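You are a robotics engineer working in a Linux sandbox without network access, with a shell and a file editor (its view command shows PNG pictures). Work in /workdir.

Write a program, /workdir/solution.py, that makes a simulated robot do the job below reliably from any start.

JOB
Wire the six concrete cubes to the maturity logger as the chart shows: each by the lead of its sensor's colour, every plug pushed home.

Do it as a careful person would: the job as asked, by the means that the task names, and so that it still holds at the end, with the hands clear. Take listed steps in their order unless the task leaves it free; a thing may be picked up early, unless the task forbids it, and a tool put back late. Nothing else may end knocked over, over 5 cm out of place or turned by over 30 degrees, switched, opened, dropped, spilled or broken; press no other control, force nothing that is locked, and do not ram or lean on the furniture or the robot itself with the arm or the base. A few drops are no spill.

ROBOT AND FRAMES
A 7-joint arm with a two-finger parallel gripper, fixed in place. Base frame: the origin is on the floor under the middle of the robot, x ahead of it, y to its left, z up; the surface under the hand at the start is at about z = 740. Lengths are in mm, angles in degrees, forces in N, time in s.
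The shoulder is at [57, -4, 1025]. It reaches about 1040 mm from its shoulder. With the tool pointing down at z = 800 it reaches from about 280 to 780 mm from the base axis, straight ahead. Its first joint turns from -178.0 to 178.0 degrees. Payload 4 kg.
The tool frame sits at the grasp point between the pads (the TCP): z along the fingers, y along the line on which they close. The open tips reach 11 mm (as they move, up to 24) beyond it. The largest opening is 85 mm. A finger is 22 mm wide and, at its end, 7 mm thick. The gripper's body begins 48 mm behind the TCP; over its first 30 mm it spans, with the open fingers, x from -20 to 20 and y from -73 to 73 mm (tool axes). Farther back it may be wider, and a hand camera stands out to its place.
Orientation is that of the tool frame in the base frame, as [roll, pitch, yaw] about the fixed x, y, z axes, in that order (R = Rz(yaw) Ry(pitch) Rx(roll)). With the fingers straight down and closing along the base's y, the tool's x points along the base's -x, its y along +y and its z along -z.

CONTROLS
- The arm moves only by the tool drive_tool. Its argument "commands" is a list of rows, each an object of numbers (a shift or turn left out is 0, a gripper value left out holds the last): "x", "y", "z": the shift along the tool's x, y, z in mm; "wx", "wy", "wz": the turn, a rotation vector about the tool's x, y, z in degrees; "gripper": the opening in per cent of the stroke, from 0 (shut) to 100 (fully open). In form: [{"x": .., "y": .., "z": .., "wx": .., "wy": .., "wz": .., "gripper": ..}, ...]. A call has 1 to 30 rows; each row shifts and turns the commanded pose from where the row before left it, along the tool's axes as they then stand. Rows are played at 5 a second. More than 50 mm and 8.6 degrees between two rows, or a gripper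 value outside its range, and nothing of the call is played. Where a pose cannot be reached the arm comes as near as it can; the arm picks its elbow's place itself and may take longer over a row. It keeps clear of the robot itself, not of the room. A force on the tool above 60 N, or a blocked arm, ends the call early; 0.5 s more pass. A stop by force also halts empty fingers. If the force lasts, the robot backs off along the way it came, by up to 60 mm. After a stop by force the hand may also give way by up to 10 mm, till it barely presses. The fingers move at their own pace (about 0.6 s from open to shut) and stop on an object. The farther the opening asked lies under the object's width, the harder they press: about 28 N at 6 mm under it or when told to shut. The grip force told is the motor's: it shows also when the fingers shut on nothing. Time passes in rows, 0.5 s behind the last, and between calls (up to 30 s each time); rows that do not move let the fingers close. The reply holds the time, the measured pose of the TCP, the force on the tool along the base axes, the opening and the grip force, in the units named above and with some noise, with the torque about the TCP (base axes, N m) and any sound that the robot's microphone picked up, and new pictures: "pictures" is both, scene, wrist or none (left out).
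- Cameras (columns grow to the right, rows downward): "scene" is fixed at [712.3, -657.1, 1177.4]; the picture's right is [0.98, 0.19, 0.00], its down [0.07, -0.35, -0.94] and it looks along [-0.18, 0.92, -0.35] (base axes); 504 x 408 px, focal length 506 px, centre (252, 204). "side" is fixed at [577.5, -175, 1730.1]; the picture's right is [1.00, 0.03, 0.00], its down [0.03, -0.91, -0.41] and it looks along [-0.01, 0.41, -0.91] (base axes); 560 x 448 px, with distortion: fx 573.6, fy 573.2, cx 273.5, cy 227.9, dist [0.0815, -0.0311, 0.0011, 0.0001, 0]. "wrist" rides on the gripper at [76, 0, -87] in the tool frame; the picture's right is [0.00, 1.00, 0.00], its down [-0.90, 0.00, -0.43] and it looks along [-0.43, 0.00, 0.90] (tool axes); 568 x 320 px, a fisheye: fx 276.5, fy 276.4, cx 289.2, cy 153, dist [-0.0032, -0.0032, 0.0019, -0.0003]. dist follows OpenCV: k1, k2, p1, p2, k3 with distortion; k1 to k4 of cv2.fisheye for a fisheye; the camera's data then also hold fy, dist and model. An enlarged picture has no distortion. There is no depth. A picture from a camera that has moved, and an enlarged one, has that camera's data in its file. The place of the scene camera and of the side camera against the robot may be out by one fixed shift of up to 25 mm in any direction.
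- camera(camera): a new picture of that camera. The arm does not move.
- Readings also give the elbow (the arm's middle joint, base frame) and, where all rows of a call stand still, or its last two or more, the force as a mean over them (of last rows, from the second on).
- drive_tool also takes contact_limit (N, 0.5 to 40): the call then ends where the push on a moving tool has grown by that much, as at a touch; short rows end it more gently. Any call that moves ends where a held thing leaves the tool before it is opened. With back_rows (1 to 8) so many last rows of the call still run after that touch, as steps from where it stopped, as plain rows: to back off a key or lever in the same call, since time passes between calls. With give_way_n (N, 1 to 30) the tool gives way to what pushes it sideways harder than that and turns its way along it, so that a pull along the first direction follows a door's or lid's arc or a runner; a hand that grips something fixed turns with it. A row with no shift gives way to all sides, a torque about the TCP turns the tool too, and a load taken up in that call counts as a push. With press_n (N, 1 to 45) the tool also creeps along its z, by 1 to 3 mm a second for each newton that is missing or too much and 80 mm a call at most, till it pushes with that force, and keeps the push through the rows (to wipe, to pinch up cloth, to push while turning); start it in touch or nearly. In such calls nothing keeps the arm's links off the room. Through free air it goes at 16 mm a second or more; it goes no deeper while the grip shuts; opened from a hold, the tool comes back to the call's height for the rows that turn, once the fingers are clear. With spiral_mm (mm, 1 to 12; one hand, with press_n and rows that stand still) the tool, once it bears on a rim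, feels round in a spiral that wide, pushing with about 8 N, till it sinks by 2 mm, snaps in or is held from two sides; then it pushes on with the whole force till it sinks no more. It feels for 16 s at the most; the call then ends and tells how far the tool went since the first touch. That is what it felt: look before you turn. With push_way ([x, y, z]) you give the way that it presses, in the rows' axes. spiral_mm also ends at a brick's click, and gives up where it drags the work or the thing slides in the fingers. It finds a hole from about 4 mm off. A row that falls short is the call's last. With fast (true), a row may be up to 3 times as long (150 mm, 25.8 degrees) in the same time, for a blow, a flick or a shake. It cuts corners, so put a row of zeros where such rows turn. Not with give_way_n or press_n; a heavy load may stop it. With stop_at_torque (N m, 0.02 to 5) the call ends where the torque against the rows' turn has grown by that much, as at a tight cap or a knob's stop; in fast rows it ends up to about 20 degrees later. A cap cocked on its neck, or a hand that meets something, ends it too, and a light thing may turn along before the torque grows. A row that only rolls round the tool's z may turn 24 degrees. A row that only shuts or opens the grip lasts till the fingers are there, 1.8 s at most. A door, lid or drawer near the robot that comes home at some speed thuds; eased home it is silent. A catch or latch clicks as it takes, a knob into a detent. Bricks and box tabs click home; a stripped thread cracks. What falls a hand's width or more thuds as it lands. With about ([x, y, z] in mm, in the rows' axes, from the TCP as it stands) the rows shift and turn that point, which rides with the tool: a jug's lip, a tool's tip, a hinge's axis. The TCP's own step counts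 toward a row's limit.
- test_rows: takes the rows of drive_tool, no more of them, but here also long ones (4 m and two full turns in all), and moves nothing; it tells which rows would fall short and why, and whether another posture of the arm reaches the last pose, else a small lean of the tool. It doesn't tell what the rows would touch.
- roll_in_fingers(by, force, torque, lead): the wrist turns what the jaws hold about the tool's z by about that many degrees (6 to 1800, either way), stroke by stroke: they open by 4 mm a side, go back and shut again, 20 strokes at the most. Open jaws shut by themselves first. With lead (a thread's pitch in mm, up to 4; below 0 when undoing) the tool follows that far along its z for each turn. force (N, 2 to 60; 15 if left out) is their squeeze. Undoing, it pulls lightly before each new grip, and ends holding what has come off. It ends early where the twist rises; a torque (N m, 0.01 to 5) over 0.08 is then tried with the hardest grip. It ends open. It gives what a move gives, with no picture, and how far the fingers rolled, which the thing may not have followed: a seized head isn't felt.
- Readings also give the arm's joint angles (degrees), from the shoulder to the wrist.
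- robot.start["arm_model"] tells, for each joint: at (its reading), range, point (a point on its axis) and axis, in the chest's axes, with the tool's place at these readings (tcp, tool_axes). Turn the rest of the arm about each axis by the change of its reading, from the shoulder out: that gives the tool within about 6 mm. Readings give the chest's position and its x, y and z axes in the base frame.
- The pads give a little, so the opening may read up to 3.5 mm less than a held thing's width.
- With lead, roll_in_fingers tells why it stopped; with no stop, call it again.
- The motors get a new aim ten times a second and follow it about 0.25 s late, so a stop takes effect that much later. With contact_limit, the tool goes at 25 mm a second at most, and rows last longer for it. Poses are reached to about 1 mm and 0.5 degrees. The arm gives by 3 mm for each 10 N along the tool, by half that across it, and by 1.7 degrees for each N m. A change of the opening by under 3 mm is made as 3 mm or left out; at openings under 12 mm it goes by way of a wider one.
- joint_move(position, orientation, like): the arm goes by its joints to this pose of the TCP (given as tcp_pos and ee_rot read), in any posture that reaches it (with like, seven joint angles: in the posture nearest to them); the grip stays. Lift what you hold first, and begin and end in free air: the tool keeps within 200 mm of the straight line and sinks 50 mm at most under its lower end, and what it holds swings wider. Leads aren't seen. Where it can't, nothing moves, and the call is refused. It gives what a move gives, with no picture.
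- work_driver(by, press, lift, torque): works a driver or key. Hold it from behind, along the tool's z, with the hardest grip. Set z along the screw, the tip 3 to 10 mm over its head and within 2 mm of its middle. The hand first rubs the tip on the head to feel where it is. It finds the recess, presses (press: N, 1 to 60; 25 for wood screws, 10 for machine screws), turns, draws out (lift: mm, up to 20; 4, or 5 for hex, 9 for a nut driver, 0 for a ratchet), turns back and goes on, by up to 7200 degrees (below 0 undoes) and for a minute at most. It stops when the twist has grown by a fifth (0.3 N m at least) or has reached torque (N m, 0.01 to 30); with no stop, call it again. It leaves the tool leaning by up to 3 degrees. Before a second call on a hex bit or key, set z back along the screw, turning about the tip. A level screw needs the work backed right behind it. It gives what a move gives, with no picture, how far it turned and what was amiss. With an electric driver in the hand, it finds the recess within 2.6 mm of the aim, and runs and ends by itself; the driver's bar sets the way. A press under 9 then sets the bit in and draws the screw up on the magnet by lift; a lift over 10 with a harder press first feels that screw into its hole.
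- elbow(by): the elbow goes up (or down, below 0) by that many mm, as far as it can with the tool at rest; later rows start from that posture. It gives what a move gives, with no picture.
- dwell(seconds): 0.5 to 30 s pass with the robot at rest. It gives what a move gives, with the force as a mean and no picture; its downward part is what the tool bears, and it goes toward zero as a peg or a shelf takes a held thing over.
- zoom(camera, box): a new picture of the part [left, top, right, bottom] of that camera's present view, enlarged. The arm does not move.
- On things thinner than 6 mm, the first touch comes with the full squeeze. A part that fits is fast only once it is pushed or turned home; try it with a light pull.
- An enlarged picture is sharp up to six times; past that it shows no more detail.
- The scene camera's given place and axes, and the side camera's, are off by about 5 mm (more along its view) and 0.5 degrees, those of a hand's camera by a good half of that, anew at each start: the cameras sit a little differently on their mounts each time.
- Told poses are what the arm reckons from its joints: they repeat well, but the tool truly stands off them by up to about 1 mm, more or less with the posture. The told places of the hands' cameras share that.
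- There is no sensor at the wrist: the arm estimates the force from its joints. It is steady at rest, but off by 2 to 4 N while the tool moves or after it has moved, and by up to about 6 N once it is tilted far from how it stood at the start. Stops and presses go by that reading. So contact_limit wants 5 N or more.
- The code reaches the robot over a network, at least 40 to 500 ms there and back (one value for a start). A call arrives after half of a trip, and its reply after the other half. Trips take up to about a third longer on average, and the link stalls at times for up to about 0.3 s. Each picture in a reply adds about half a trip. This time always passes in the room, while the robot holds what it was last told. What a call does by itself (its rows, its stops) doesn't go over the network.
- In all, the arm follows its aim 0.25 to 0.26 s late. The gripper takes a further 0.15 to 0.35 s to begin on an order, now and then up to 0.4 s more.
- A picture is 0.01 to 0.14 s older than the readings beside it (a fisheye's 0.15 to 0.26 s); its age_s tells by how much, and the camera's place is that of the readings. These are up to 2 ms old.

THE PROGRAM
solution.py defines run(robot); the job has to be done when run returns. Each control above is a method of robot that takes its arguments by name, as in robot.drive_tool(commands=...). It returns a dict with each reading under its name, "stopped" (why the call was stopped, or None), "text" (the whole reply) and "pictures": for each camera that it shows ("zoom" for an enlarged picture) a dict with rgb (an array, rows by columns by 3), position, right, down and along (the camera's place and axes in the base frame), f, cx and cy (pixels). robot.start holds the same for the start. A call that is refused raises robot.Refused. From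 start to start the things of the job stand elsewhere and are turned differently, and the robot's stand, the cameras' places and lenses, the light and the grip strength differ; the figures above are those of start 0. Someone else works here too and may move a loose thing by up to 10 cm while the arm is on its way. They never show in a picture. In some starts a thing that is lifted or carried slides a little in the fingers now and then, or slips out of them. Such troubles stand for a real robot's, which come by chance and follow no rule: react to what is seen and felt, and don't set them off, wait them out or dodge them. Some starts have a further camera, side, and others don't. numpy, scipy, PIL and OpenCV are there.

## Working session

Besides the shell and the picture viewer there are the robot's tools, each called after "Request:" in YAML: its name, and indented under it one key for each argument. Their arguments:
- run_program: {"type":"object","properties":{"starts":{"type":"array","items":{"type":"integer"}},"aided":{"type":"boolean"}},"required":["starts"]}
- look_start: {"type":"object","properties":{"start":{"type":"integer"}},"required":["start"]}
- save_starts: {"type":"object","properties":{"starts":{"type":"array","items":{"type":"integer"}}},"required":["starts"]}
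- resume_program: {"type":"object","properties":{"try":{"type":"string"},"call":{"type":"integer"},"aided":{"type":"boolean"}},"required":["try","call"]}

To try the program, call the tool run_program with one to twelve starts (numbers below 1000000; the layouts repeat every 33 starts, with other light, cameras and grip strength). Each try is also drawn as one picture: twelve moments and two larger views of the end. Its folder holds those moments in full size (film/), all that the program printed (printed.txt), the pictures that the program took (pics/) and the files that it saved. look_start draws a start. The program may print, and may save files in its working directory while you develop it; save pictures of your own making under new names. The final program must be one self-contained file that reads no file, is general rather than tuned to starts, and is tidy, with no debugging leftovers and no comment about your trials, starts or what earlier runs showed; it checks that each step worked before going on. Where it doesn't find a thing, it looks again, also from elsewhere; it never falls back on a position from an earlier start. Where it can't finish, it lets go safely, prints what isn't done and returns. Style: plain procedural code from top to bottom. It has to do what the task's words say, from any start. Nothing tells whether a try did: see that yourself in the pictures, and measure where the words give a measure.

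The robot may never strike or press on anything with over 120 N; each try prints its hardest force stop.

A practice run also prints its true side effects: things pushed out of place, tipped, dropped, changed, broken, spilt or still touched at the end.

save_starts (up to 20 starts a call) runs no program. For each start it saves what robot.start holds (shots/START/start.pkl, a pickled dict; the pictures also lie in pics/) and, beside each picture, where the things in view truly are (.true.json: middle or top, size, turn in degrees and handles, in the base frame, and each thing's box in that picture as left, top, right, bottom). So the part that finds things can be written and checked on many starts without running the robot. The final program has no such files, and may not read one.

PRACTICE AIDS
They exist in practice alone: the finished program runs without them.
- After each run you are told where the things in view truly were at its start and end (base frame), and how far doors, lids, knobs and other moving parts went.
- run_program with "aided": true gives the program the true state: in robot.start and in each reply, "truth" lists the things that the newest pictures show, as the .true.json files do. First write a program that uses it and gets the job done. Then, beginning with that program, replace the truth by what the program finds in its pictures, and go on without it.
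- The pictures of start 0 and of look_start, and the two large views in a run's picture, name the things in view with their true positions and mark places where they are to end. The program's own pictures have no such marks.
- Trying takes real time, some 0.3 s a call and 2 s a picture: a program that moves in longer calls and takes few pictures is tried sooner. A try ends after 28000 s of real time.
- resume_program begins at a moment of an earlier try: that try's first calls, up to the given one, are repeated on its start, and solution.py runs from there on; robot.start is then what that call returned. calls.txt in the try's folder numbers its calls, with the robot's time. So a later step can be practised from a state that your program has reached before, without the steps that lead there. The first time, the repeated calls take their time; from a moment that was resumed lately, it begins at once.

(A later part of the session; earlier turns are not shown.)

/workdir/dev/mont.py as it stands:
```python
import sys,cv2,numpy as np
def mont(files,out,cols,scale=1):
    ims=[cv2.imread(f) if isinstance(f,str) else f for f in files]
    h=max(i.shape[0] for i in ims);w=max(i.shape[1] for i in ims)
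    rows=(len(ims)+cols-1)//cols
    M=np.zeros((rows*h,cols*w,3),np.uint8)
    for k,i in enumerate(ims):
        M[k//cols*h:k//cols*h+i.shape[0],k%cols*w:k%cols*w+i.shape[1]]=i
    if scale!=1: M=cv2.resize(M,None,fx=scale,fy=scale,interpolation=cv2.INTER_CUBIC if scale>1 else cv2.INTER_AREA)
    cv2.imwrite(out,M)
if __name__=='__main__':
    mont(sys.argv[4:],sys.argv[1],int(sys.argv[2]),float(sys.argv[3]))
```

Request:
run_program:
  starts: [92,110,124,122,120,130,99,101,102,105,107,108]

```text
start 92: the program ran to its end; ended at 2256 s after 1207 calls; force stops 0; side effects: none; picture: runs/030_start92/film.png
truly, at the start (base frame, mm): green probe lead middle [590.0, -48.0, 743.0]; green probe plug middle [538.0, -215.0, 746.0], turned -6.0 degrees; green probe plug middle [571.0, -225.0, 746.0], turned -12.0 degrees; red probe lead middle [647.0, -501.0, 743.0]; red probe plug middle [628.0, -327.0, 746.0], turned -177.0 degrees; red probe plug middle [665.0, -323.0, 746.0], turned 179.0 degrees; white probe lead middle [484.0, 104.0, 742.0]; white probe plug middle [478.0, -74.0, 746.0], turned -164.0 degrees; white probe plug middle [513.0, -64.0, 746.0], turned 16.0 degrees; blue probe lead middle [478.0, -526.0, 742.0]; blue probe plug middle [461.0, -350.0, 746.0], turned 180.0 degrees; blue probe plug middle [496.0, -350.0, 746.0], turned 180.0 degrees; yellow probe lead middle [594.0, 91.0, 743.0]; yellow probe plug middle [616.0, -82.0, 746.0], turned 13.0 degrees; yellow probe plug middle [659.0, -77.0, 746.0], turned 16.0 degrees; purple probe lead middle [599.0, -528.0, 743.0]
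truly, at the end (base frame, mm): green probe lead middle [408.0, -45.0, 862.0]; green probe plug middle [370.0, -236.0, 804.0], turned -60.0 degrees; green probe plug middle [378.0, 228.0, 868.0], turned 32.0 degrees; red probe lead middle [445.0, -3.0, 828.0]; red probe plug middle [382.0, 94.0, 868.0], turned -14.0 degrees; red probe plug middle [370.0, -137.0, 804.0], turned 49.0 degrees; white probe lead middle [442.0, -121.0, 812.0]; white probe plug middle [370.0, -269.0, 804.0], turned -174.0 degrees; white probe plug middle [365.0, -34.0, 868.0], turned -133.0 degrees; blue probe lead middle [422.0, -359.0, 818.0]; blue probe plug middle [370.0, -171.0, 804.0], turned 44.0 degrees; blue probe plug middle [380.0, -397.0, 868.0], turned -10.0 degrees; yellow probe lead middle [420.0, -357.0, 857.0]; yellow probe plug middle [366.0, -537.0, 868.0], turned 100.0 degrees; yellow probe plug middle [370.0, -303.0, 804.0], turned -168.0 degrees; purple probe lead middle [445.0, -425.0, 838.0]
plugged 12 t 2255.9

start 110: the program ran to its end; ended at 2045 s after 1073 calls; force stops 0; side effects: none; picture: runs/030_start110/film.png
truly, at the start (base frame, mm): green probe lead middle [517.0, 374.0, 744.0]; green probe plug middle [646.0, 282.0, 746.0], turned -148.0 degrees; green probe plug middle [676.0, 301.0, 746.0], turned 32.0 degrees; red probe lead middle [887.0, 49.0, 743.0]; red probe plug middle [772.0, 173.0, 746.0], turned -140.0 degrees; red probe plug middle [793.0, 208.0, 746.0], turned -145.0 degrees; white probe lead middle [512.0, 355.0, 742.0]; white probe plug middle [582.0, 193.0, 746.0], turned -151.0 degrees; white probe plug middle [612.0, 210.0, 746.0], turned 29.0 degrees; blue probe lead middle [746.0, 4.0, 742.0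]; blue probe plug middle [603.0, 112.0, 746.0], turned -146.0 degrees; blue probe plug middle [632.0, 131.0, 746.0], turned -146.0 degrees; yellow probe lead middle [543.0, 517.0, 742.0]; yellow probe plug middle [597.0, 349.0, 746.0], turned 24.0 degrees; yellow probe plug middle [630.0, 363.0, 746.0], turned 24.0 degrees; purple probe lead middle [853.0, -2.0, 743.0]
truly, at the end (base frame, mm): green probe lead middle [328.0, 292.0, 859.0]; green probe plug middle [184.0, 419.0, 868.0], turned -119.0 degrees; green probe plug middle [499.0, 95.0, 804.0], turned -122.0 degrees; red probe lead middle [456.0, 213.0, 880.0]; red probe plug middle [266.0, 324.0, 868.0], turned 33.0 degrees; red probe plug middle [429.0, 165.0, 804.0], turned 44.0 degrees; white probe lead middle [479.0, 221.0, 811.0]; white probe plug middle [523.0, 71.0, 804.0], turned -99.0 degrees; white probe plug middle [370.0, 235.0, 868.0], turned -165.0 degrees; blue probe lead middle [589.0, 169.0, 805.0]; blue probe plug middle [453.0, 141.0, 804.0], turned 83.0 degrees; blue probe plug middle [644.0, 3.0, 868.0], turned 47.0 degrees; yellow probe lead middle [610.0, 72.0, 873.0]; yellow probe plug middle [720.0, -104.0, 868.0], turned 145.0 degrees; yellow probe plug middle [546.0, 48.0, 804.0], turned -124.0 degrees; purple probe lead middle [661.0, 10.0, 874.0]
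plugged 12 t 2045.0

start 124: the program ran to its end; ended at 1623 s after 905 calls; force stops 0; side effects: none; picture: runs/030_start124/film.png
truly, at the start (base frame, mm): green probe lead middle [501.0, 420.0, 743.0]; green probe plug middle [622.0, 290.0, 746.0], turned -131.0 degrees; green probe plug middle [645.0, 319.0, 746.0], turned 49.0 degrees; red probe lead middle [889.0, 173.0, 742.0]; red probe plug middle [740.0, 269.0, 746.0], turned 51.0 degrees; red probe plug middle [762.0, 296.0, 746.0], turned 51.0 degrees; white probe lead middle [497.0, 509.0, 743.0]; white probe plug middle [543.0, 339.0, 746.0], turned -154.0 degrees; white probe plug middle [576.0, 352.0, 746.0], turned -29.0 degrees; blue probe lead middle [786.0, 36.0, 742.0]; blue probe plug middle [649.0, 151.0, 746.0], turned -148.0 degrees; blue probe plug middle [679.0, 170.0, 746.0], turned 36.0 degrees; yellow probe lead middle [416.0, 567.0, 743.0]; yellow probe plug middle [559.0, 462.0, 746.0], turned 52.0 degrees; yellow probe plug middle [574.0, 492.0, 746.0], turned -125.0 degrees; purple probe lead middle [760.0, 143.0, 742.0]
truly, at the end (base frame, mm): green probe lead middle [366.0, 370.0, 849.0]; green probe plug middle [190.0, 506.0, 868.0], turned 176.0 degrees; green probe plug middle [499.0, 165.0, 804.0], turned -143.0 degrees; red probe lead middle [425.0, 368.0, 816.0]; red probe plug middle [274.0, 408.0, 868.0], turned 127.0 degrees; red probe plug middle [430.0, 235.0, 804.0], turned 87.0 degrees; white probe lead middle [471.0, 301.0, 814.0]; white probe plug middle [379.0, 321.0, 868.0], turned -138.0 degrees; white probe plug middle [523.0, 142.0, 804.0], turned -122.0 degrees; blue probe lead middle [595.0, 165.0, 803.0]; blue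 probe plug middle [453.0, 212.0, 804.0], turned 80.0 degrees; blue probe plug middle [629.0, 60.0, 868.0], turned 39.0 degrees; yellow probe lead middle [673.0, 109.0, 809.0]; yellow probe plug middle [707.0, -59.0, 868.0], turned 52.0 degrees; yellow probe plug middle [546.0, 119.0, 804.0], turned -143.0 degrees; purple probe lead middle [675.0, 66.0, 824.0]
plugged 12 t 1623.3

start 122: the program ran to its end; ended at 2369 s after 1246 calls; force stops 0; side effects: none; picture: runs/030_start122/film.png
truly, at the start (base frame, mm): green probe lead middle [540.0, 454.0, 744.0]; green probe plug middle [604.0, 294.0, 746.0], turned -154.0 degrees; green probe plug middle [637.0, 310.0, 746.0], turned 26.0 degrees; red probe lead middle [808.0, 26.0, 744.0]; red probe plug middle [741.0, 179.0, 746.0], turned -165.0 degrees; red probe plug middle [769.0, 206.0, 746.0], turned -157.0 degrees; white probe lead middle [430.0, 341.0, 742.0]; white probe plug middle [545.0, 207.0, 746.0], turned -134.0 degrees; white probe plug middle [569.0, 232.0, 746.0], turned 46.0 degrees; blue probe lead middle [745.0, -44.0, 743.0]; blue probe plug middle [599.0, 59.0, 746.0], turned 48.0 degrees; blue probe plug middle [625.0, 82.0, 746.0], turned 48.0 degrees; yellow probe lead middle [360.0, 496.0, 742.0]; yellow probe plug middle [521.0, 425.0, 746.0], turned 72.0 degrees; yellow probe plug middle [532.0, 458.0, 746.0], turned 72.0 degrees; purple probe lead middle [797.0, 31.0, 744.0]
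truly, at the end (base frame, mm): green probe lead middle [322.0, 327.0, 862.0]; green probe plug middle [142.0, 464.0, 868.0], turned 132.0 degrees; green probe plug middle [464.0, 130.0, 804.0], turned -115.0 degrees; red probe lead middle [366.0, 212.0, 890.0]; red probe plug middle [213.0, 346.0, 868.0], turned 1.0 degrees; red probe plug middle [394.0, 200.0, 804.0], turned -88.0 degrees; white probe lead middle [415.0, 281.0, 820.0]; white probe plug middle [488.0, 107.0, 804.0], turned -134.0 degrees; white probe plug middle [331.0, 273.0, 868.0], turned -157.0 degrees; blue probe lead middle [563.0, 132.0, 813.0]; blue probe plug middle [571.0, -8.0, 868.0], turned -140.0 degrees; blue probe plug middle [418.0, 177.0, 804.0], turned -43.0 degrees; yellow probe lead middle [670.0, 16.0, 812.0]; yellow probe plug middle [685.0, -83.0, 868.0], turned 99.0 degrees; yellow probe plug middle [511.0, 83.0, 804.0], turned -171.0 degrees; purple probe lead middle [585.0, 24.0, 845.0]
plugged 12 t 2369.3

start 120: the program ran to its end; ended at 1612 s after 896 calls; force stops 0; side effects: none; picture: runs/030_start120/film.png
truly, at the start (base frame, mm): green probe lead middle [572.0, 365.0, 742.0]; green probe plug middle [657.0, 210.0, 746.0], turned -144.0 degrees; green probe plug middle [686.0, 231.0, 746.0], turned 36.0 degrees; red probe lead middle [924.0, 100.0, 742.0]; red probe plug middle [787.0, 212.0, 746.0], turned 45.0 degrees; red probe plug middle [812.0, 237.0, 746.0], turned 45.0 degrees; white probe lead middle [459.0, 460.0, 742.0]; white probe plug middle [498.0, 288.0, 746.0], turned -162.0 degrees; white probe plug middle [532.0, 299.0, 746.0], turned -161.0 degrees; blue probe lead middle [823.0, -15.0, 742.0]; blue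 probe plug middle [686.0, 99.0, 746.0], turned -154.0 degrees; blue probe plug middle [717.0, 114.0, 746.0], turned -154.0 degrees; yellow probe lead middle [589.0, 437.0, 742.0]; yellow probe plug middle [689.0, 291.0, 746.0], turned 40.0 degrees; yellow probe plug middle [716.0, 314.0, 746.0], turned 40.0 degrees; purple probe lead middle [942.0, 17.0, 742.0]
truly, at the end (base frame, mm): green probe lead middle [450.0, 316.0, 830.0]; green probe plug middle [570.0, 95.0, 804.0], turned -147.0 degrees; green probe plug middle [283.0, 445.0, 868.0], turned -145.0 degrees; red probe lead middle [474.0, 326.0, 814.0]; red probe plug middle [352.0, 339.0, 868.0], turned 125.0 degrees; red probe plug middle [500.0, 165.0, 804.0], turned 63.0 degrees; white probe lead middle [504.0, 248.0, 824.0]; white probe plug middle [594.0, 71.0, 804.0], turned -133.0 degrees; white probe plug middle [429.0, 249.0, 868.0], turned -153.0 degrees; blue probe lead middle [658.0, 72.0, 820.0]; blue probe plug middle [706.0, -24.0, 868.0], turned 87.0 degrees; blue probe plug middle [524.0, 141.0, 804.0], turned 16.0 degrees; yellow probe lead middle [764.0, 5.0, 818.0]; yellow probe plug middle [767.0, -134.0, 868.0], turned -117.0 degrees; yellow probe plug middle [617.0, 48.0, 804.0], turned -103.0 degrees; purple probe lead middle [760.0, 6.0, 828.0]
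plugged 12 t 1612.3

start 130: the program ran to its end; ended at 1775 s after 900 calls; force stops 0; side effects: none; picture: runs/030_start130/film.png
truly, at the start (base frame, mm): green probe lead middle [452.0, 427.0, 742.0]; green probe plug middle [553.0, 282.0, 746.0], turned -139.0 degrees; green probe plug middle [580.0, 306.0, 746.0], turned 41.0 degrees; red probe lead middle [850.0, 90.0, 742.0]; red probe plug middle [717.0, 207.0, 746.0], turned 43.0 degrees; red probe plug middle [743.0, 231.0, 746.0], turned 43.0 degrees; white probe lead middle [376.0, 369.0, 742.0]; white probe plug middle [490.0, 232.0, 746.0], turned -120.0 degrees; white probe plug middle [508.0, 263.0, 746.0], turned 60.0 degrees; blue probe lead middle [786.0, -57.0, 742.0]; blue probe plug middle [637.0, 37.0, 746.0], turned -128.0 degrees; blue probe plug middle [659.0, 65.0, 746.0], turned -128.0 degrees; yellow probe lead middle [540.0, 405.0, 742.0]; yellow probe plug middle [648.0, 262.0, 746.0], turned 55.0 degrees; yellow probe plug middle [668.0, 291.0, 746.0], turned 55.0 degrees; purple probe lead middle [730.0, 95.0, 742.0]
truly, at the end (base frame, mm): green probe lead middle [359.0, 306.0, 847.0]; green probe plug middle [500.0, 95.0, 804.0], turned -126.0 degrees; green probe plug middle [180.0, 419.0, 868.0], turned -95.0 degrees; red probe lead middle [409.0, 326.0, 829.0]; red probe plug middle [296.0, 361.0, 868.0], turned 126.0 degrees; red probe plug middle [430.0, 165.0, 804.0], turned 44.0 degrees; white probe lead middle [488.0, 221.0, 816.0]; white probe plug middle [523.0, 71.0, 804.0], turned -146.0 degrees; white probe plug middle [357.0, 249.0, 868.0], turned 159.0 degrees; blue probe lead middle [618.0, 40.0, 819.0]; blue probe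 plug middle [453.0, 141.0, 804.0], turned 81.0 degrees; blue probe plug middle [599.0, -45.0, 868.0], turned 51.0 degrees; yellow probe lead middle [708.0, 2.0, 825.0]; yellow probe plug middle [706.0, -122.0, 868.0], turned -130.0 degrees; yellow probe plug middle [546.0, 48.0, 804.0], turned -115.0 degrees; purple probe lead middle [684.0, -31.0, 829.0]
plugged 12 t 1774.7

start 99: the program ran to its end; ended at 1705 s after 835 calls; force stops 0; side effects: none; picture: runs/030_start99/film.png
truly, at the start (base frame, mm): green probe lead middle [534.0, 343.0, 742.0]; green probe plug middle [645.0, 212.0, 746.0], turned -145.0 degrees; green probe plug middle [675.0, 233.0, 746.0], turned 36.0 degrees; red probe lead middle [881.0, -22.0, 744.0]; red probe plug middle [808.0, 141.0, 746.0], turned -159.0 degrees; red probe plug middle [843.0, 148.0, 746.0], turned -158.0 degrees; white probe lead middle [430.0, 326.0, 742.0]; white probe plug middle [539.0, 185.0, 746.0], turned -126.0 degrees; white probe plug middle [560.0, 214.0, 746.0], turned 54.0 degrees; blue probe lead middle [835.0, -22.0, 743.0]; blue probe plug middle [672.0, 47.0, 746.0], turned -118.0 degrees; blue probe plug middle [690.0, 78.0, 746.0], turned -119.0 degrees; yellow probe lead middle [558.0, 504.0, 742.0]; yellow probe plug middle [597.0, 331.0, 746.0], turned 19.0 degrees; yellow probe plug middle [631.0, 342.0, 746.0], turned 19.0 degrees; purple probe lead middle [762.0, -6.0, 744.0]
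truly, at the end (base frame, mm): green probe lead middle [420.0, 279.0, 834.0]; green probe plug middle [535.0, 59.0, 804.0], turned -157.0 degrees; green probe plug middle [237.0, 403.0, 868.0], turned -140.0 degrees; red probe lead middle [479.0, 227.0, 841.0]; red probe plug middle [308.0, 302.0, 868.0], turned 24.0 degrees; red probe plug middle [465.0, 129.0, 804.0], turned 32.0 degrees; white probe lead middle [533.0, 195.0, 805.0]; white probe plug middle [558.0, 36.0, 804.0], turned -154.0 degrees; white probe plug middle [429.0, 242.0, 868.0], turned -106.0 degrees; blue probe lead middle [591.0, 115.0, 827.0]; blue probe plug middle [488.0, 106.0, 804.0], turned 70.0 degrees; blue probe plug middle [668.0, -54.0, 868.0], turned 27.0 degrees; yellow probe lead middle [732.0, -31.0, 820.0]; yellow probe plug middle [737.0, -170.0, 868.0], turned 136.0 degrees; yellow probe plug middle [582.0, 13.0, 804.0], turned -119.0 degrees; purple probe lead middle [721.0, -74.0, 828.0]
plugged 12 t 1704.6

start 101: the program ran to its end; ended at 1991 s after 954 calls; force stops 0; side effects: none; picture: runs/030_start101/film.png
truly, at the start (base frame, mm): green probe lead middle [565.0, 45.0, 742.0]; green probe plug middle [545.0, -137.0, 746.0], turned -176.0 degrees; green probe plug middle [574.0, -122.0, 746.0], turned -180.0 degrees; red probe lead middle [583.0, -412.0, 742.0]; red probe plug middle [645.0, -245.0, 746.0], turned -27.0 degrees; red probe plug middle [675.0, -262.0, 746.0], turned 145.0 degrees; white probe lead middle [501.0, -50.0, 742.0]; white probe plug middle [512.0, -226.0, 746.0], turned -171.0 degrees; white probe plug middle [547.0, -221.0, 746.0], turned 9.0 degrees; blue probe lead middle [451.0, -476.0, 742.0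]; blue probe plug middle [454.0, -299.0, 746.0], turned 173.0 degrees; blue probe plug middle [489.0, -303.0, 746.0], turned 173.0 degrees; yellow probe lead middle [587.0, 27.0, 744.0]; yellow probe plug middle [622.0, -147.0, 746.0], turned -171.0 degrees; yellow probe plug middle [651.0, -136.0, 746.0], turned -160.0 degrees; purple probe lead middle [525.0, -526.0, 743.0]
truly, at the end (base frame, mm): green probe lead middle [424.0, 11.0, 838.0]; green probe plug middle [370.0, -237.0, 804.0], turned -153.0 degrees; green probe plug middle [378.0, 229.0, 868.0], turned 175.0 degrees; red probe lead middle [432.0, 16.0, 828.0]; red probe plug middle [394.0, 99.0, 868.0], turned -147.0 degrees; red probe plug middle [370.0, -138.0, 804.0], turned 47.0 degrees; white probe lead middle [444.0, -122.0, 812.0]; white probe plug middle [370.0, -270.0, 804.0], turned -176.0 degrees; white probe plug middle [375.0, -37.0, 868.0], turned 135.0 degrees; blue probe lead middle [402.0, -367.0, 817.0]; blue probe plug middle [370.0, -171.0, 804.0], turned 46.0 degrees; blue probe plug middle [355.0, -413.0, 868.0], turned -51.0 degrees; yellow probe lead middle [442.0, -448.0, 826.0]; yellow probe plug middle [354.0, -537.0, 868.0], turned -176.0 degrees; yellow probe plug middle [370.0, -303.0, 804.0], turned 163.0 degrees; purple probe lead middle [400.0, -444.0, 841.0]
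plugged 12 t 1990.6

start 102: the program ran to its end; ended at 1506 s after 826 calls; force stops 0; side effects: none; picture: runs/030_start102/film.png
truly, at the start (base frame, mm): green probe lead middle [398.0, 401.0, 743.0]; green probe plug middle [545.0, 307.0, 746.0], turned 57.0 degrees; green probe plug middle [564.0, 336.0, 746.0], turned 64.0 degrees; red probe lead middle [830.0, 119.0, 742.0]; red probe plug middle [695.0, 233.0, 746.0], turned 44.0 degrees; red probe plug middle [720.0, 257.0, 746.0], turned 44.0 degrees; white probe lead middle [413.0, 329.0, 743.0]; white probe plug middle [540.0, 200.0, 746.0], turned -131.0 degrees; white probe plug middle [555.0, 237.0, 746.0], turned -117.0 degrees; blue probe lead middle [817.0, -88.0, 742.0]; blue probe plug middle [677.0, 19.0, 746.0], turned -157.0 degrees; blue probe plug middle [709.0, 33.0, 746.0], turned 45.0 degrees; yellow probe lead middle [532.0, 409.0, 742.0]; yellow probe plug middle [604.0, 251.0, 746.0], turned 48.0 degrees; yellow probe plug middle [627.0, 277.0, 746.0], turned 48.0 degrees; purple probe lead middle [773.0, 44.0, 742.0]
truly, at the end (base frame, mm): green probe lead middle [387.0, 260.0, 830.0]; green probe plug middle [192.0, 361.0, 868.0], turned -142.0 degrees; green probe plug middle [535.0, 59.0, 804.0], turned -127.0 degrees; red probe lead middle [438.0, 243.0, 821.0]; red probe plug middle [311.0, 303.0, 868.0], turned 27.0 degrees; red probe plug middle [465.0, 129.0, 804.0], turned 34.0 degrees; white probe lead middle [434.0, 213.0, 832.0]; white probe plug middle [558.0, 36.0, 804.0], turned -154.0 degrees; white probe plug middle [372.0, 190.0, 868.0], turned -173.0 degrees; blue probe lead middle [652.0, 0.0, 826.0]; blue probe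 plug middle [488.0, 106.0, 804.0], turned 56.0 degrees; blue probe plug middle [639.0, -65.0, 868.0], turned 42.0 degrees; yellow probe lead middle [750.0, -14.0, 818.0]; yellow probe plug middle [759.0, -142.0, 868.0], turned -105.0 degrees; yellow probe plug middle [582.0, 13.0, 804.0], turned -143.0 degrees; purple probe lead middle [718.0, -68.0, 837.0]
plugged 12 t 1506.0

start 105: the program ran to its end; ended at 1743 s after 832 calls; force stops 0; side effects: none; picture: runs/030_start105/film.png
truly, at the start (base frame, mm): green probe lead middle [375.0, 465.0, 743.0]; green probe plug middle [495.0, 335.0, 746.0], turned 53.0 degrees; green probe plug middle [517.0, 365.0, 746.0], turned 61.0 degrees; red probe lead middle [770.0, 155.0, 744.0]; red probe plug middle [608.0, 226.0, 746.0], turned 38.0 degrees; red probe plug middle [636.0, 248.0, 746.0], turned 38.0 degrees; white probe lead middle [405.0, 375.0, 742.0]; white probe plug middle [515.0, 257.0, 746.0], turned -158.0 degrees; white probe plug middle [548.0, 270.0, 746.0], turned 22.0 degrees; blue probe lead middle [763.0, -39.0, 742.0]; blue probe plug middle [634.0, 80.0, 746.0], turned -163.0 degrees; blue probe plug middle [667.0, 90.0, 746.0], turned 19.0 degrees; yellow probe lead middle [452.0, 418.0, 743.0]; yellow probe plug middle [584.0, 305.0, 746.0], turned -122.0 degrees; yellow probe plug middle [610.0, 332.0, 746.0], turned -124.0 degrees; purple probe lead middle [787.0, 51.0, 742.0]
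truly, at the end (base frame, mm): green probe lead middle [385.0, 258.0, 872.0]; green probe plug middle [500.0, 94.0, 804.0], turned 114.0 degrees; green probe plug middle [181.0, 428.0, 868.0], turned -48.0 degrees; red probe lead middle [420.0, 321.0, 810.0]; red probe plug middle [430.0, 164.0, 804.0], turned 46.0 degrees; red probe plug middle [271.0, 334.0, 868.0], turned -7.0 degrees; white probe lead middle [474.0, 225.0, 816.0]; white probe plug middle [523.0, 71.0, 804.0], turned -135.0 degrees; white probe plug middle [363.0, 235.0, 868.0], turned -163.0 degrees; blue probe lead middle [626.0, 56.0, 831.0]; blue probe plug middle [453.0, 141.0, 804.0], turned 82.0 degrees; blue probe plug middle [617.0, -27.0, 868.0], turned 82.0 degrees; yellow probe lead middle [656.0, 60.0, 809.0]; yellow probe plug middle [731.0, -95.0, 868.0], turned 97.0 degrees; yellow probe plug middle [546.0, 48.0, 804.0], turned -157.0 degrees; purple probe lead middle [684.0, -4.0, 837.0]
plugged 12 t 1743.2

start 107: the program ran to its end; ended at 1846 s after 860 calls; force stops 0; side effects: none; picture: runs/030_start107/film.png
truly, at the start (base frame, mm): green probe lead middle [473.0, 288.0, 743.0]; green probe plug middle [589.0, 166.0, 746.0], turned 58.0 degrees; green probe plug middle [623.0, 184.0, 746.0], turned 51.0 degrees; red probe lead middle [911.0, 84.0, 743.0]; red probe plug middle [761.0, 201.0, 746.0], turned 36.0 degrees; red probe plug middle [816.0, 210.0, 746.0], turned -116.0 degrees; white probe lead middle [427.0, 335.0, 743.0]; white probe plug middle [552.0, 209.0, 746.0], turned 48.0 degrees; white probe plug middle [571.0, 236.0, 746.0], turned -138.0 degrees; blue probe lead middle [811.0, -66.0, 742.0]; blue probe plug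 middle [671.0, 42.0, 746.0], turned -133.0 degrees; blue probe plug middle [695.0, 67.0, 746.0], turned -133.0 degrees; yellow probe lead middle [521.0, 452.0, 742.0]; yellow probe plug middle [644.0, 324.0, 746.0], turned 50.0 degrees; yellow probe plug middle [667.0, 351.0, 746.0], turned 50.0 degrees; purple probe lead middle [832.0, 169.0, 742.0]
truly, at the end (base frame, mm): green probe lead middle [401.0, 271.0, 841.0]; green probe plug middle [535.0, 59.0, 804.0], turned -115.0 degrees; green probe plug middle [206.0, 382.0, 868.0], turned -93.0 degrees; red probe lead middle [458.0, 250.0, 821.0]; red probe plug middle [303.0, 290.0, 868.0], turned 73.0 degrees; red probe plug middle [465.0, 129.0, 804.0], turned 76.0 degrees; white probe lead middle [497.0, 213.0, 813.0]; white probe plug middle [558.0, 36.0, 804.0], turned -153.0 degrees; white probe plug middle [410.0, 220.0, 868.0], turned -163.0 degrees; blue probe lead middle [655.0, 0.0, 824.0]; blue probe plug middle [488.0, 106.0, 804.0], turned 67.0 degrees; blue probe plug middle [634.0, -71.0, 868.0], turned 39.0 degrees; yellow probe lead middle [740.0, -12.0, 815.0]; yellow probe plug middle [743.0, -132.0, 868.0], turned 138.0 degrees; yellow probe plug middle [582.0, 13.0, 804.0], turned -142.0 degrees; purple probe lead middle [696.0, -67.0, 849.0]
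plugged 12 t 1846.2

start 108: the program ran to its end; ended at 1604 s after 839 calls; force stops 0; side effects: none; picture: runs/030_start108/film.png
truly, at the start (base frame, mm): green probe lead middle [471.0, 362.0, 742.0]; green probe plug middle [597.0, 238.0, 746.0], turned -129.0 degrees; green probe plug middle [619.0, 265.0, 746.0], turned 51.0 degrees; red probe lead middle [875.0, 51.0, 742.0]; red probe plug middle [760.0, 186.0, 746.0], turned 35.0 degrees; red probe plug middle [789.0, 206.0, 746.0], turned 35.0 degrees; white probe lead middle [401.0, 333.0, 742.0]; white probe plug middle [507.0, 192.0, 746.0], turned -137.0 degrees; white probe plug middle [533.0, 216.0, 746.0], turned 43.0 degrees; blue probe lead middle [779.0, -3.0, 743.0]; blue probe plug middle [627.0, 99.0, 746.0], turned 52.0 degrees; blue probe plug middle [667.0, 111.0, 746.0], turned 23.0 degrees; yellow probe lead middle [482.0, 537.0, 742.0]; yellow probe plug middle [547.0, 373.0, 746.0], turned 27.0 degrees; yellow probe plug middle [578.0, 389.0, 746.0], turned 27.0 degrees; purple probe lead middle [776.0, 71.0, 743.0]
truly, at the end (base frame, mm): green probe lead middle [394.0, 271.0, 831.0]; green probe plug middle [535.0, 59.0, 804.0], turned -139.0 degrees; green probe plug middle [227.0, 402.0, 868.0], turned -95.0 degrees; red probe lead middle [428.0, 288.0, 807.0]; red probe plug middle [309.0, 302.0, 868.0], turned 27.0 degrees; red probe plug middle [465.0, 129.0, 804.0], turned 77.0 degrees; white probe lead middle [522.0, 187.0, 809.0]; white probe plug middle [403.0, 205.0, 868.0], turned 148.0 degrees; white probe plug middle [558.0, 36.0, 804.0], turned -130.0 degrees; blue probe lead middle [662.0, 13.0, 819.0]; blue probe plug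 middle [488.0, 106.0, 804.0], turned 67.0 degrees; blue probe plug middle [638.0, -68.0, 868.0], turned -4.0 degrees; yellow probe lead middle [735.0, -31.0, 817.0]; yellow probe plug middle [733.0, -164.0, 868.0], turned 95.0 degrees; yellow probe plug middle [582.0, 13.0, 804.0], turned -126.0 degrees; purple probe lead middle [710.0, -84.0, 834.0]
plugged 12 t 1604.0
```

```bash
cd /workdir; python3 dev/sm.py 30 | sed 's/<hoist True[^>]*>/h/g; s/<tail[^>]*>//g' | grep -v ': c \(fs \|fl \)\?T HP b\.*\*=-\?0\.[0-9]\( R\)*$' | cut -c1-520; cat dev/ends.py
```

```text
START 101
 L108 #48 pS: c fl T HP b........!.0 b......!.0 b......!.0=3.3 pS=3.8 U(12.40)(sl-2.0 z10.1 F-1.7) sw59s T(-5.6,0,0.49) T(-5.0,-3,0.55) T(-3.2,-3,0.53)s T(-2.8,-1,0.52)l fs T HP b.....*=0.1
 L243 #87 gL: c T(t5.1)s T HP b....*=-0.0
 L299 #108 rS: c T HP b..*=0.2  [t 1991]
START 102
 L18 #13 bL: c fs T(3.8,-1,0.91) HP b...*=-0.2
 L38 #20 bS: c f(t3.9)s T HP b.....*=-0.1
 L61 #27 pL: c fs T(3.4,-1,0.87) HP b....*=-0.2
 L159 #62 gS: c ~ fl T HP b....*=0.2
 L221 #84 rL: c f(t5.2)s T HP b...*=-0.0
 L242 #91 rS: c T HP b...*=-0.0 R R gS? <cube again 0.87 [0,1,0]> R <MISS [2.9,-28.3,9.8,-389.8,8.9,-0.8] [-0.2,0.7,2.3]> gS=0.2  [t 1506]
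START 105
 L61 #27 pL: c ~ dl T HP b....*=0.1
 L86 #35 pS: c ~ ~ fl T HP b....*=0.3
 L240 #93 gS: c T HP b....*=0.1 R R <MISS [1.5,19.6,-8.7,-361.4,0.4,-0.4] [0.2,2.1,0.3]>  [t 1743]
START 107
 L99 #41 gL: c fs T(9.0,-4,0.67) T HP b....*=-0.0
 L140 #56 rL: c f(t3.7)l T HP b....*=-0.2
 L182 #71 pL: c fs T(5.2,-1,0.74) T HP b...*=0.2
 L244 #93 yS: c fs T H(m0.67) sw40 HP b....*=0.2 R  [t 1846]
START 108
 L44 #23 wS: c T H(-2.0,-11,1.04)P b....*=-0.2
 L163 #66 pS: c fs T(4.0,-1,0.83) HP b....*=0.2
 L221 #87 rL: c fs T(7.4,-2,0.82) T HP b....*=0.1
 L245 #95 rS: c T HP b...*=0.3  [t 1604]
START 110
 L18 #13 bL: c fs T(3.6,-2,0.78) HP b....*=0.2
 L39 #20 bS: c f(t3.7)s T(w6.9)(t2.9) c T HP b....*=0.5
 L67 #29 pL: c f <FORCE [-11,-11,5] [74,297,800]> <STOPPED None>L! c fs T HP b....*=0.3
 L103 #39 pS: c fs T(9.4,-2,0.53) T HP b....*=0.2
 L127 #47 gL: c T HpP b....*=0.2
 L146 #55 gS: c T HP b.............*=3.3 gS=3.2 U(12.50)(sl-0.8 z8 F2) sw59s T(-7.6,-9,0.81) T(-5.2,-8,0.82) HP b....*=0.6
 L196 #73 wL: c ~ f(t4.0)l T HP b....*=0.2
 L221 #81 wS: c ~ fl T H(m0.56) sw59 HP b....*=0.2
 L248 #92 yL: c T HpP b....*=-0.1
 L307 #114 rS: c fs T(w0.0) c T HP b....*=0.7 R <MISS [12.2,15,-4.6,-362,1.3,-0.9] [-2.2,-0.1,-0.7]>  [t 2045]
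START 120
 L18 #13 bL: c fs T(w6.0) c fs T(1.4,-7,0.83) HP b....*=-0.1
 L140 #57 pL: c fs T(8.6,-1,0.85) T HP b...*=-0.3
 L200 #79 yS: c fs T(3.2,-1,1.01) HpP b.....*=-0.2
 L224 #87 rL: c fs T(7.4,0,0.60) T(5.8,-1,0.82) T(4.6,-2,0.85)s T(6.4,-1,0.82) T(6.8,-1,0.86) T(5.2,0,0.88)l T HP b....*=-0.2
 L267 #101 rS: c T HP b...*=-0.0  [t 1612]
START 122
 L18 #13 bL: c f(w0.0) c0 c fs T HP b....*=-0.1
 L46 #22 bS: c g0 c g0 c g0 c g0 <FREE blue> U(11.60)(sl-1.8 z6.1 F0.1) sw59  h h h h h hl
 L166 #63 pL: c ~ d(w0.0)(t3.8) c f(w0.0)(t8.5) c f(w0.0)(t11.8) c d(t2.9)l ~ fl T(-2.2,-9,0.86) HP b.....*=-0.1
 L217 #78 pS: c fs T(-6.8,2,0.80) T(-6.2,-1,0.76) T HP b....*=0.2
 L295 #108 rS: c T HP b..*=1.0
 L311 #115 yL: c T H(0.4,10,1.24)pP b.....*=2.9 yL=2.9 U(12.40)(sl-2.2 z10.1 F-0.1) sw59s T(-2.6,-7,1.01) HP b....*=2.9 yL=3.0 U(11.60)(sl-3.0 z11.1 F-0.2) sw57s T(-0.8,-7,1.03) HP b....*=-0.3
 L373 #143 yS: c T HP b....*=0.1 R  [t 2369]
START 124
 L39 #20 bS: c f(t4.2)s T(3.4,-2,0.82) HP b....*=0.2
 L61 #27 pL: c ~ ~ fl T HP b....*=-0.0
 L133 #52 yS: c fs T HpP b....*=0.2
 L156 #60 wL: c ~ ~ ~ d(t4.9)l T HP b....*=-0.1
 L187 #70 wS: c ~ dl T HP b....*=0.1
 L248 #92 rL: c fs T(7.0,-2,0.79) T HP b...*=0.1
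 L274 #101 rS: c T HP b...*=0.1  [t 1623]
START 130
 L18 #13 bL: c fs T(3.2,-2,0.80) HP b....*=0.2
 L39 #20 bS: c fl fs T HpP b.....*=0.2
 L138 #52 gS: c fs T(3.4,-1,0.70) H(7.4,1,0.98)P b...*=0.3
 L159 #59 wL: c fs T(3.4,0,1.04) H(6.2,2,0.95)P b...*=-0.0
 L240 #88 rL: c f(w0.0) c fs T HP b....*=0.1
 L268 #97 rS: c T HP b...*=0.4 R R <MISS [28.9,14.7,-21.4,-365.9,0.2,0.2] [0.5,2.5,-2.3]> R  [t 1775]
START 92
 L18 #13 bL: c fs T(3.2,-6,0.83) HP b....*=-0.0
 L84 #35 wS: c fs T(8.4,0,0.77) T HP b...*=0.4
 L124 #50 yS: c T HP b....*=4.1 yS=4.0 U(11.50)(sl4.6 z4.5 F-1) sw60s T(3.4,-11,0.88) T(-0.6,-18,1.00)s T(-5.2,-20,1.02) T(-6.4,-18,1.00) T(-5.4,-17,0.97)l T(-1.0,-17,0.90)s T(-0.4,-21,1.02)s T(1.2,-23,0.93)l fl T HP b....*=0.4
 L213 #80 gL: c fl n0 c fs T(w0.0) c fl n0 c fs T(w6.0) c T HP b...*=-0.1
 L272 #97 gS: c T <FORCE [1,-12,1] [-442,26,930]> <MISS [-0.9,12.1,2.8,1.9,-0,-0.3] [1.4,-0.7,2]> <CARRY FAILED 11.50>s T HP b....*=0.9
 L363 #127 pS: c fs T HP b.....*=0.2  [t 2256]
START 99
 L18 #13 wL: c fs T(w6.6) c T HP b....*=-0.0
 L105 #43 bL: c fs T(3.2,1,0.81) HP b....*=-0.2
 L127 #50 bS: c fs T(4.6,-2,0.95) T HP b....*=0.4
 L168 #65 yS: c fs T(4.8,-1,0.90) T HP b....*=0.3
 L245 #94 rS: c T HP b....*=0.2  [t 1705]
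import sys,glob,cv2,numpy as np
from mont import mont
ims=[]
for run in sorted(glob.glob('/workdir/runs/%s_start*'%sys.argv[1].zfill(3))):
    if len(sys.argv)>3 and run.split('start')[1] not in sys.argv[3:]: continue
    fs=sorted(glob.glob(run+'/pics/*zoom.png'),key=lambda f:int(f.split('/')[-1].split('_')[0]))
    for f in fs[-3:]:
        i=cv2.imread(f)[:430];cv2.putText(i,run.split('start')[1],(5,35),0,1.2,(255,0,255),3);ims.append(i)
mont(ims,'/workdir/dev/b.png',3 if len(ims)<=12 else 6,float(sys.argv[2]))
```

```bash
cd /workdir; cat dev/build.sh; wc -l dev/p*.py; bash dev/build.sh final; wc solution.py; grep -n "DEV\|log(\|keep(" solution.py | head -30
```

```text
#!/bin/bash
cd /workdir
if [ "$1" = final ]; then cat dev/p[1-8]_*.py | grep -v '# DEV$' > solution.py; else cat dev/p[1-9]_*.py > solution.py; fi
python3 -c "import ast;ast.parse(open('solution.py').read())"; wc -l solution.py
   563 dev/p1_core.py
    84 dev/p2_see.py
   100 dev/p3_things.py
    71 dev/p4_chart.py
   124 dev/p5_plugs.py
    87 dev/p6_survey.py
   441 dev/p7_pick.py
   374 dev/p8_plug.py
    27 dev/p9_dev.py
    13 dev/pics.py
  1884 total
1801 solution.py
 1801 11880 94015 solution.py
668:    colours = cv2.GaussianBlur(np.log(colours + 20), (0, 0), 0.8)
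885:    colours = cv2.GaussianBlur(np.log(picture["rgb"] + np.float32(20)), (0, 0), 1.2)
931:    light = np.log(np.nan_to_num(sample(picture, strip).max(2)) + 20).mean(1)
```

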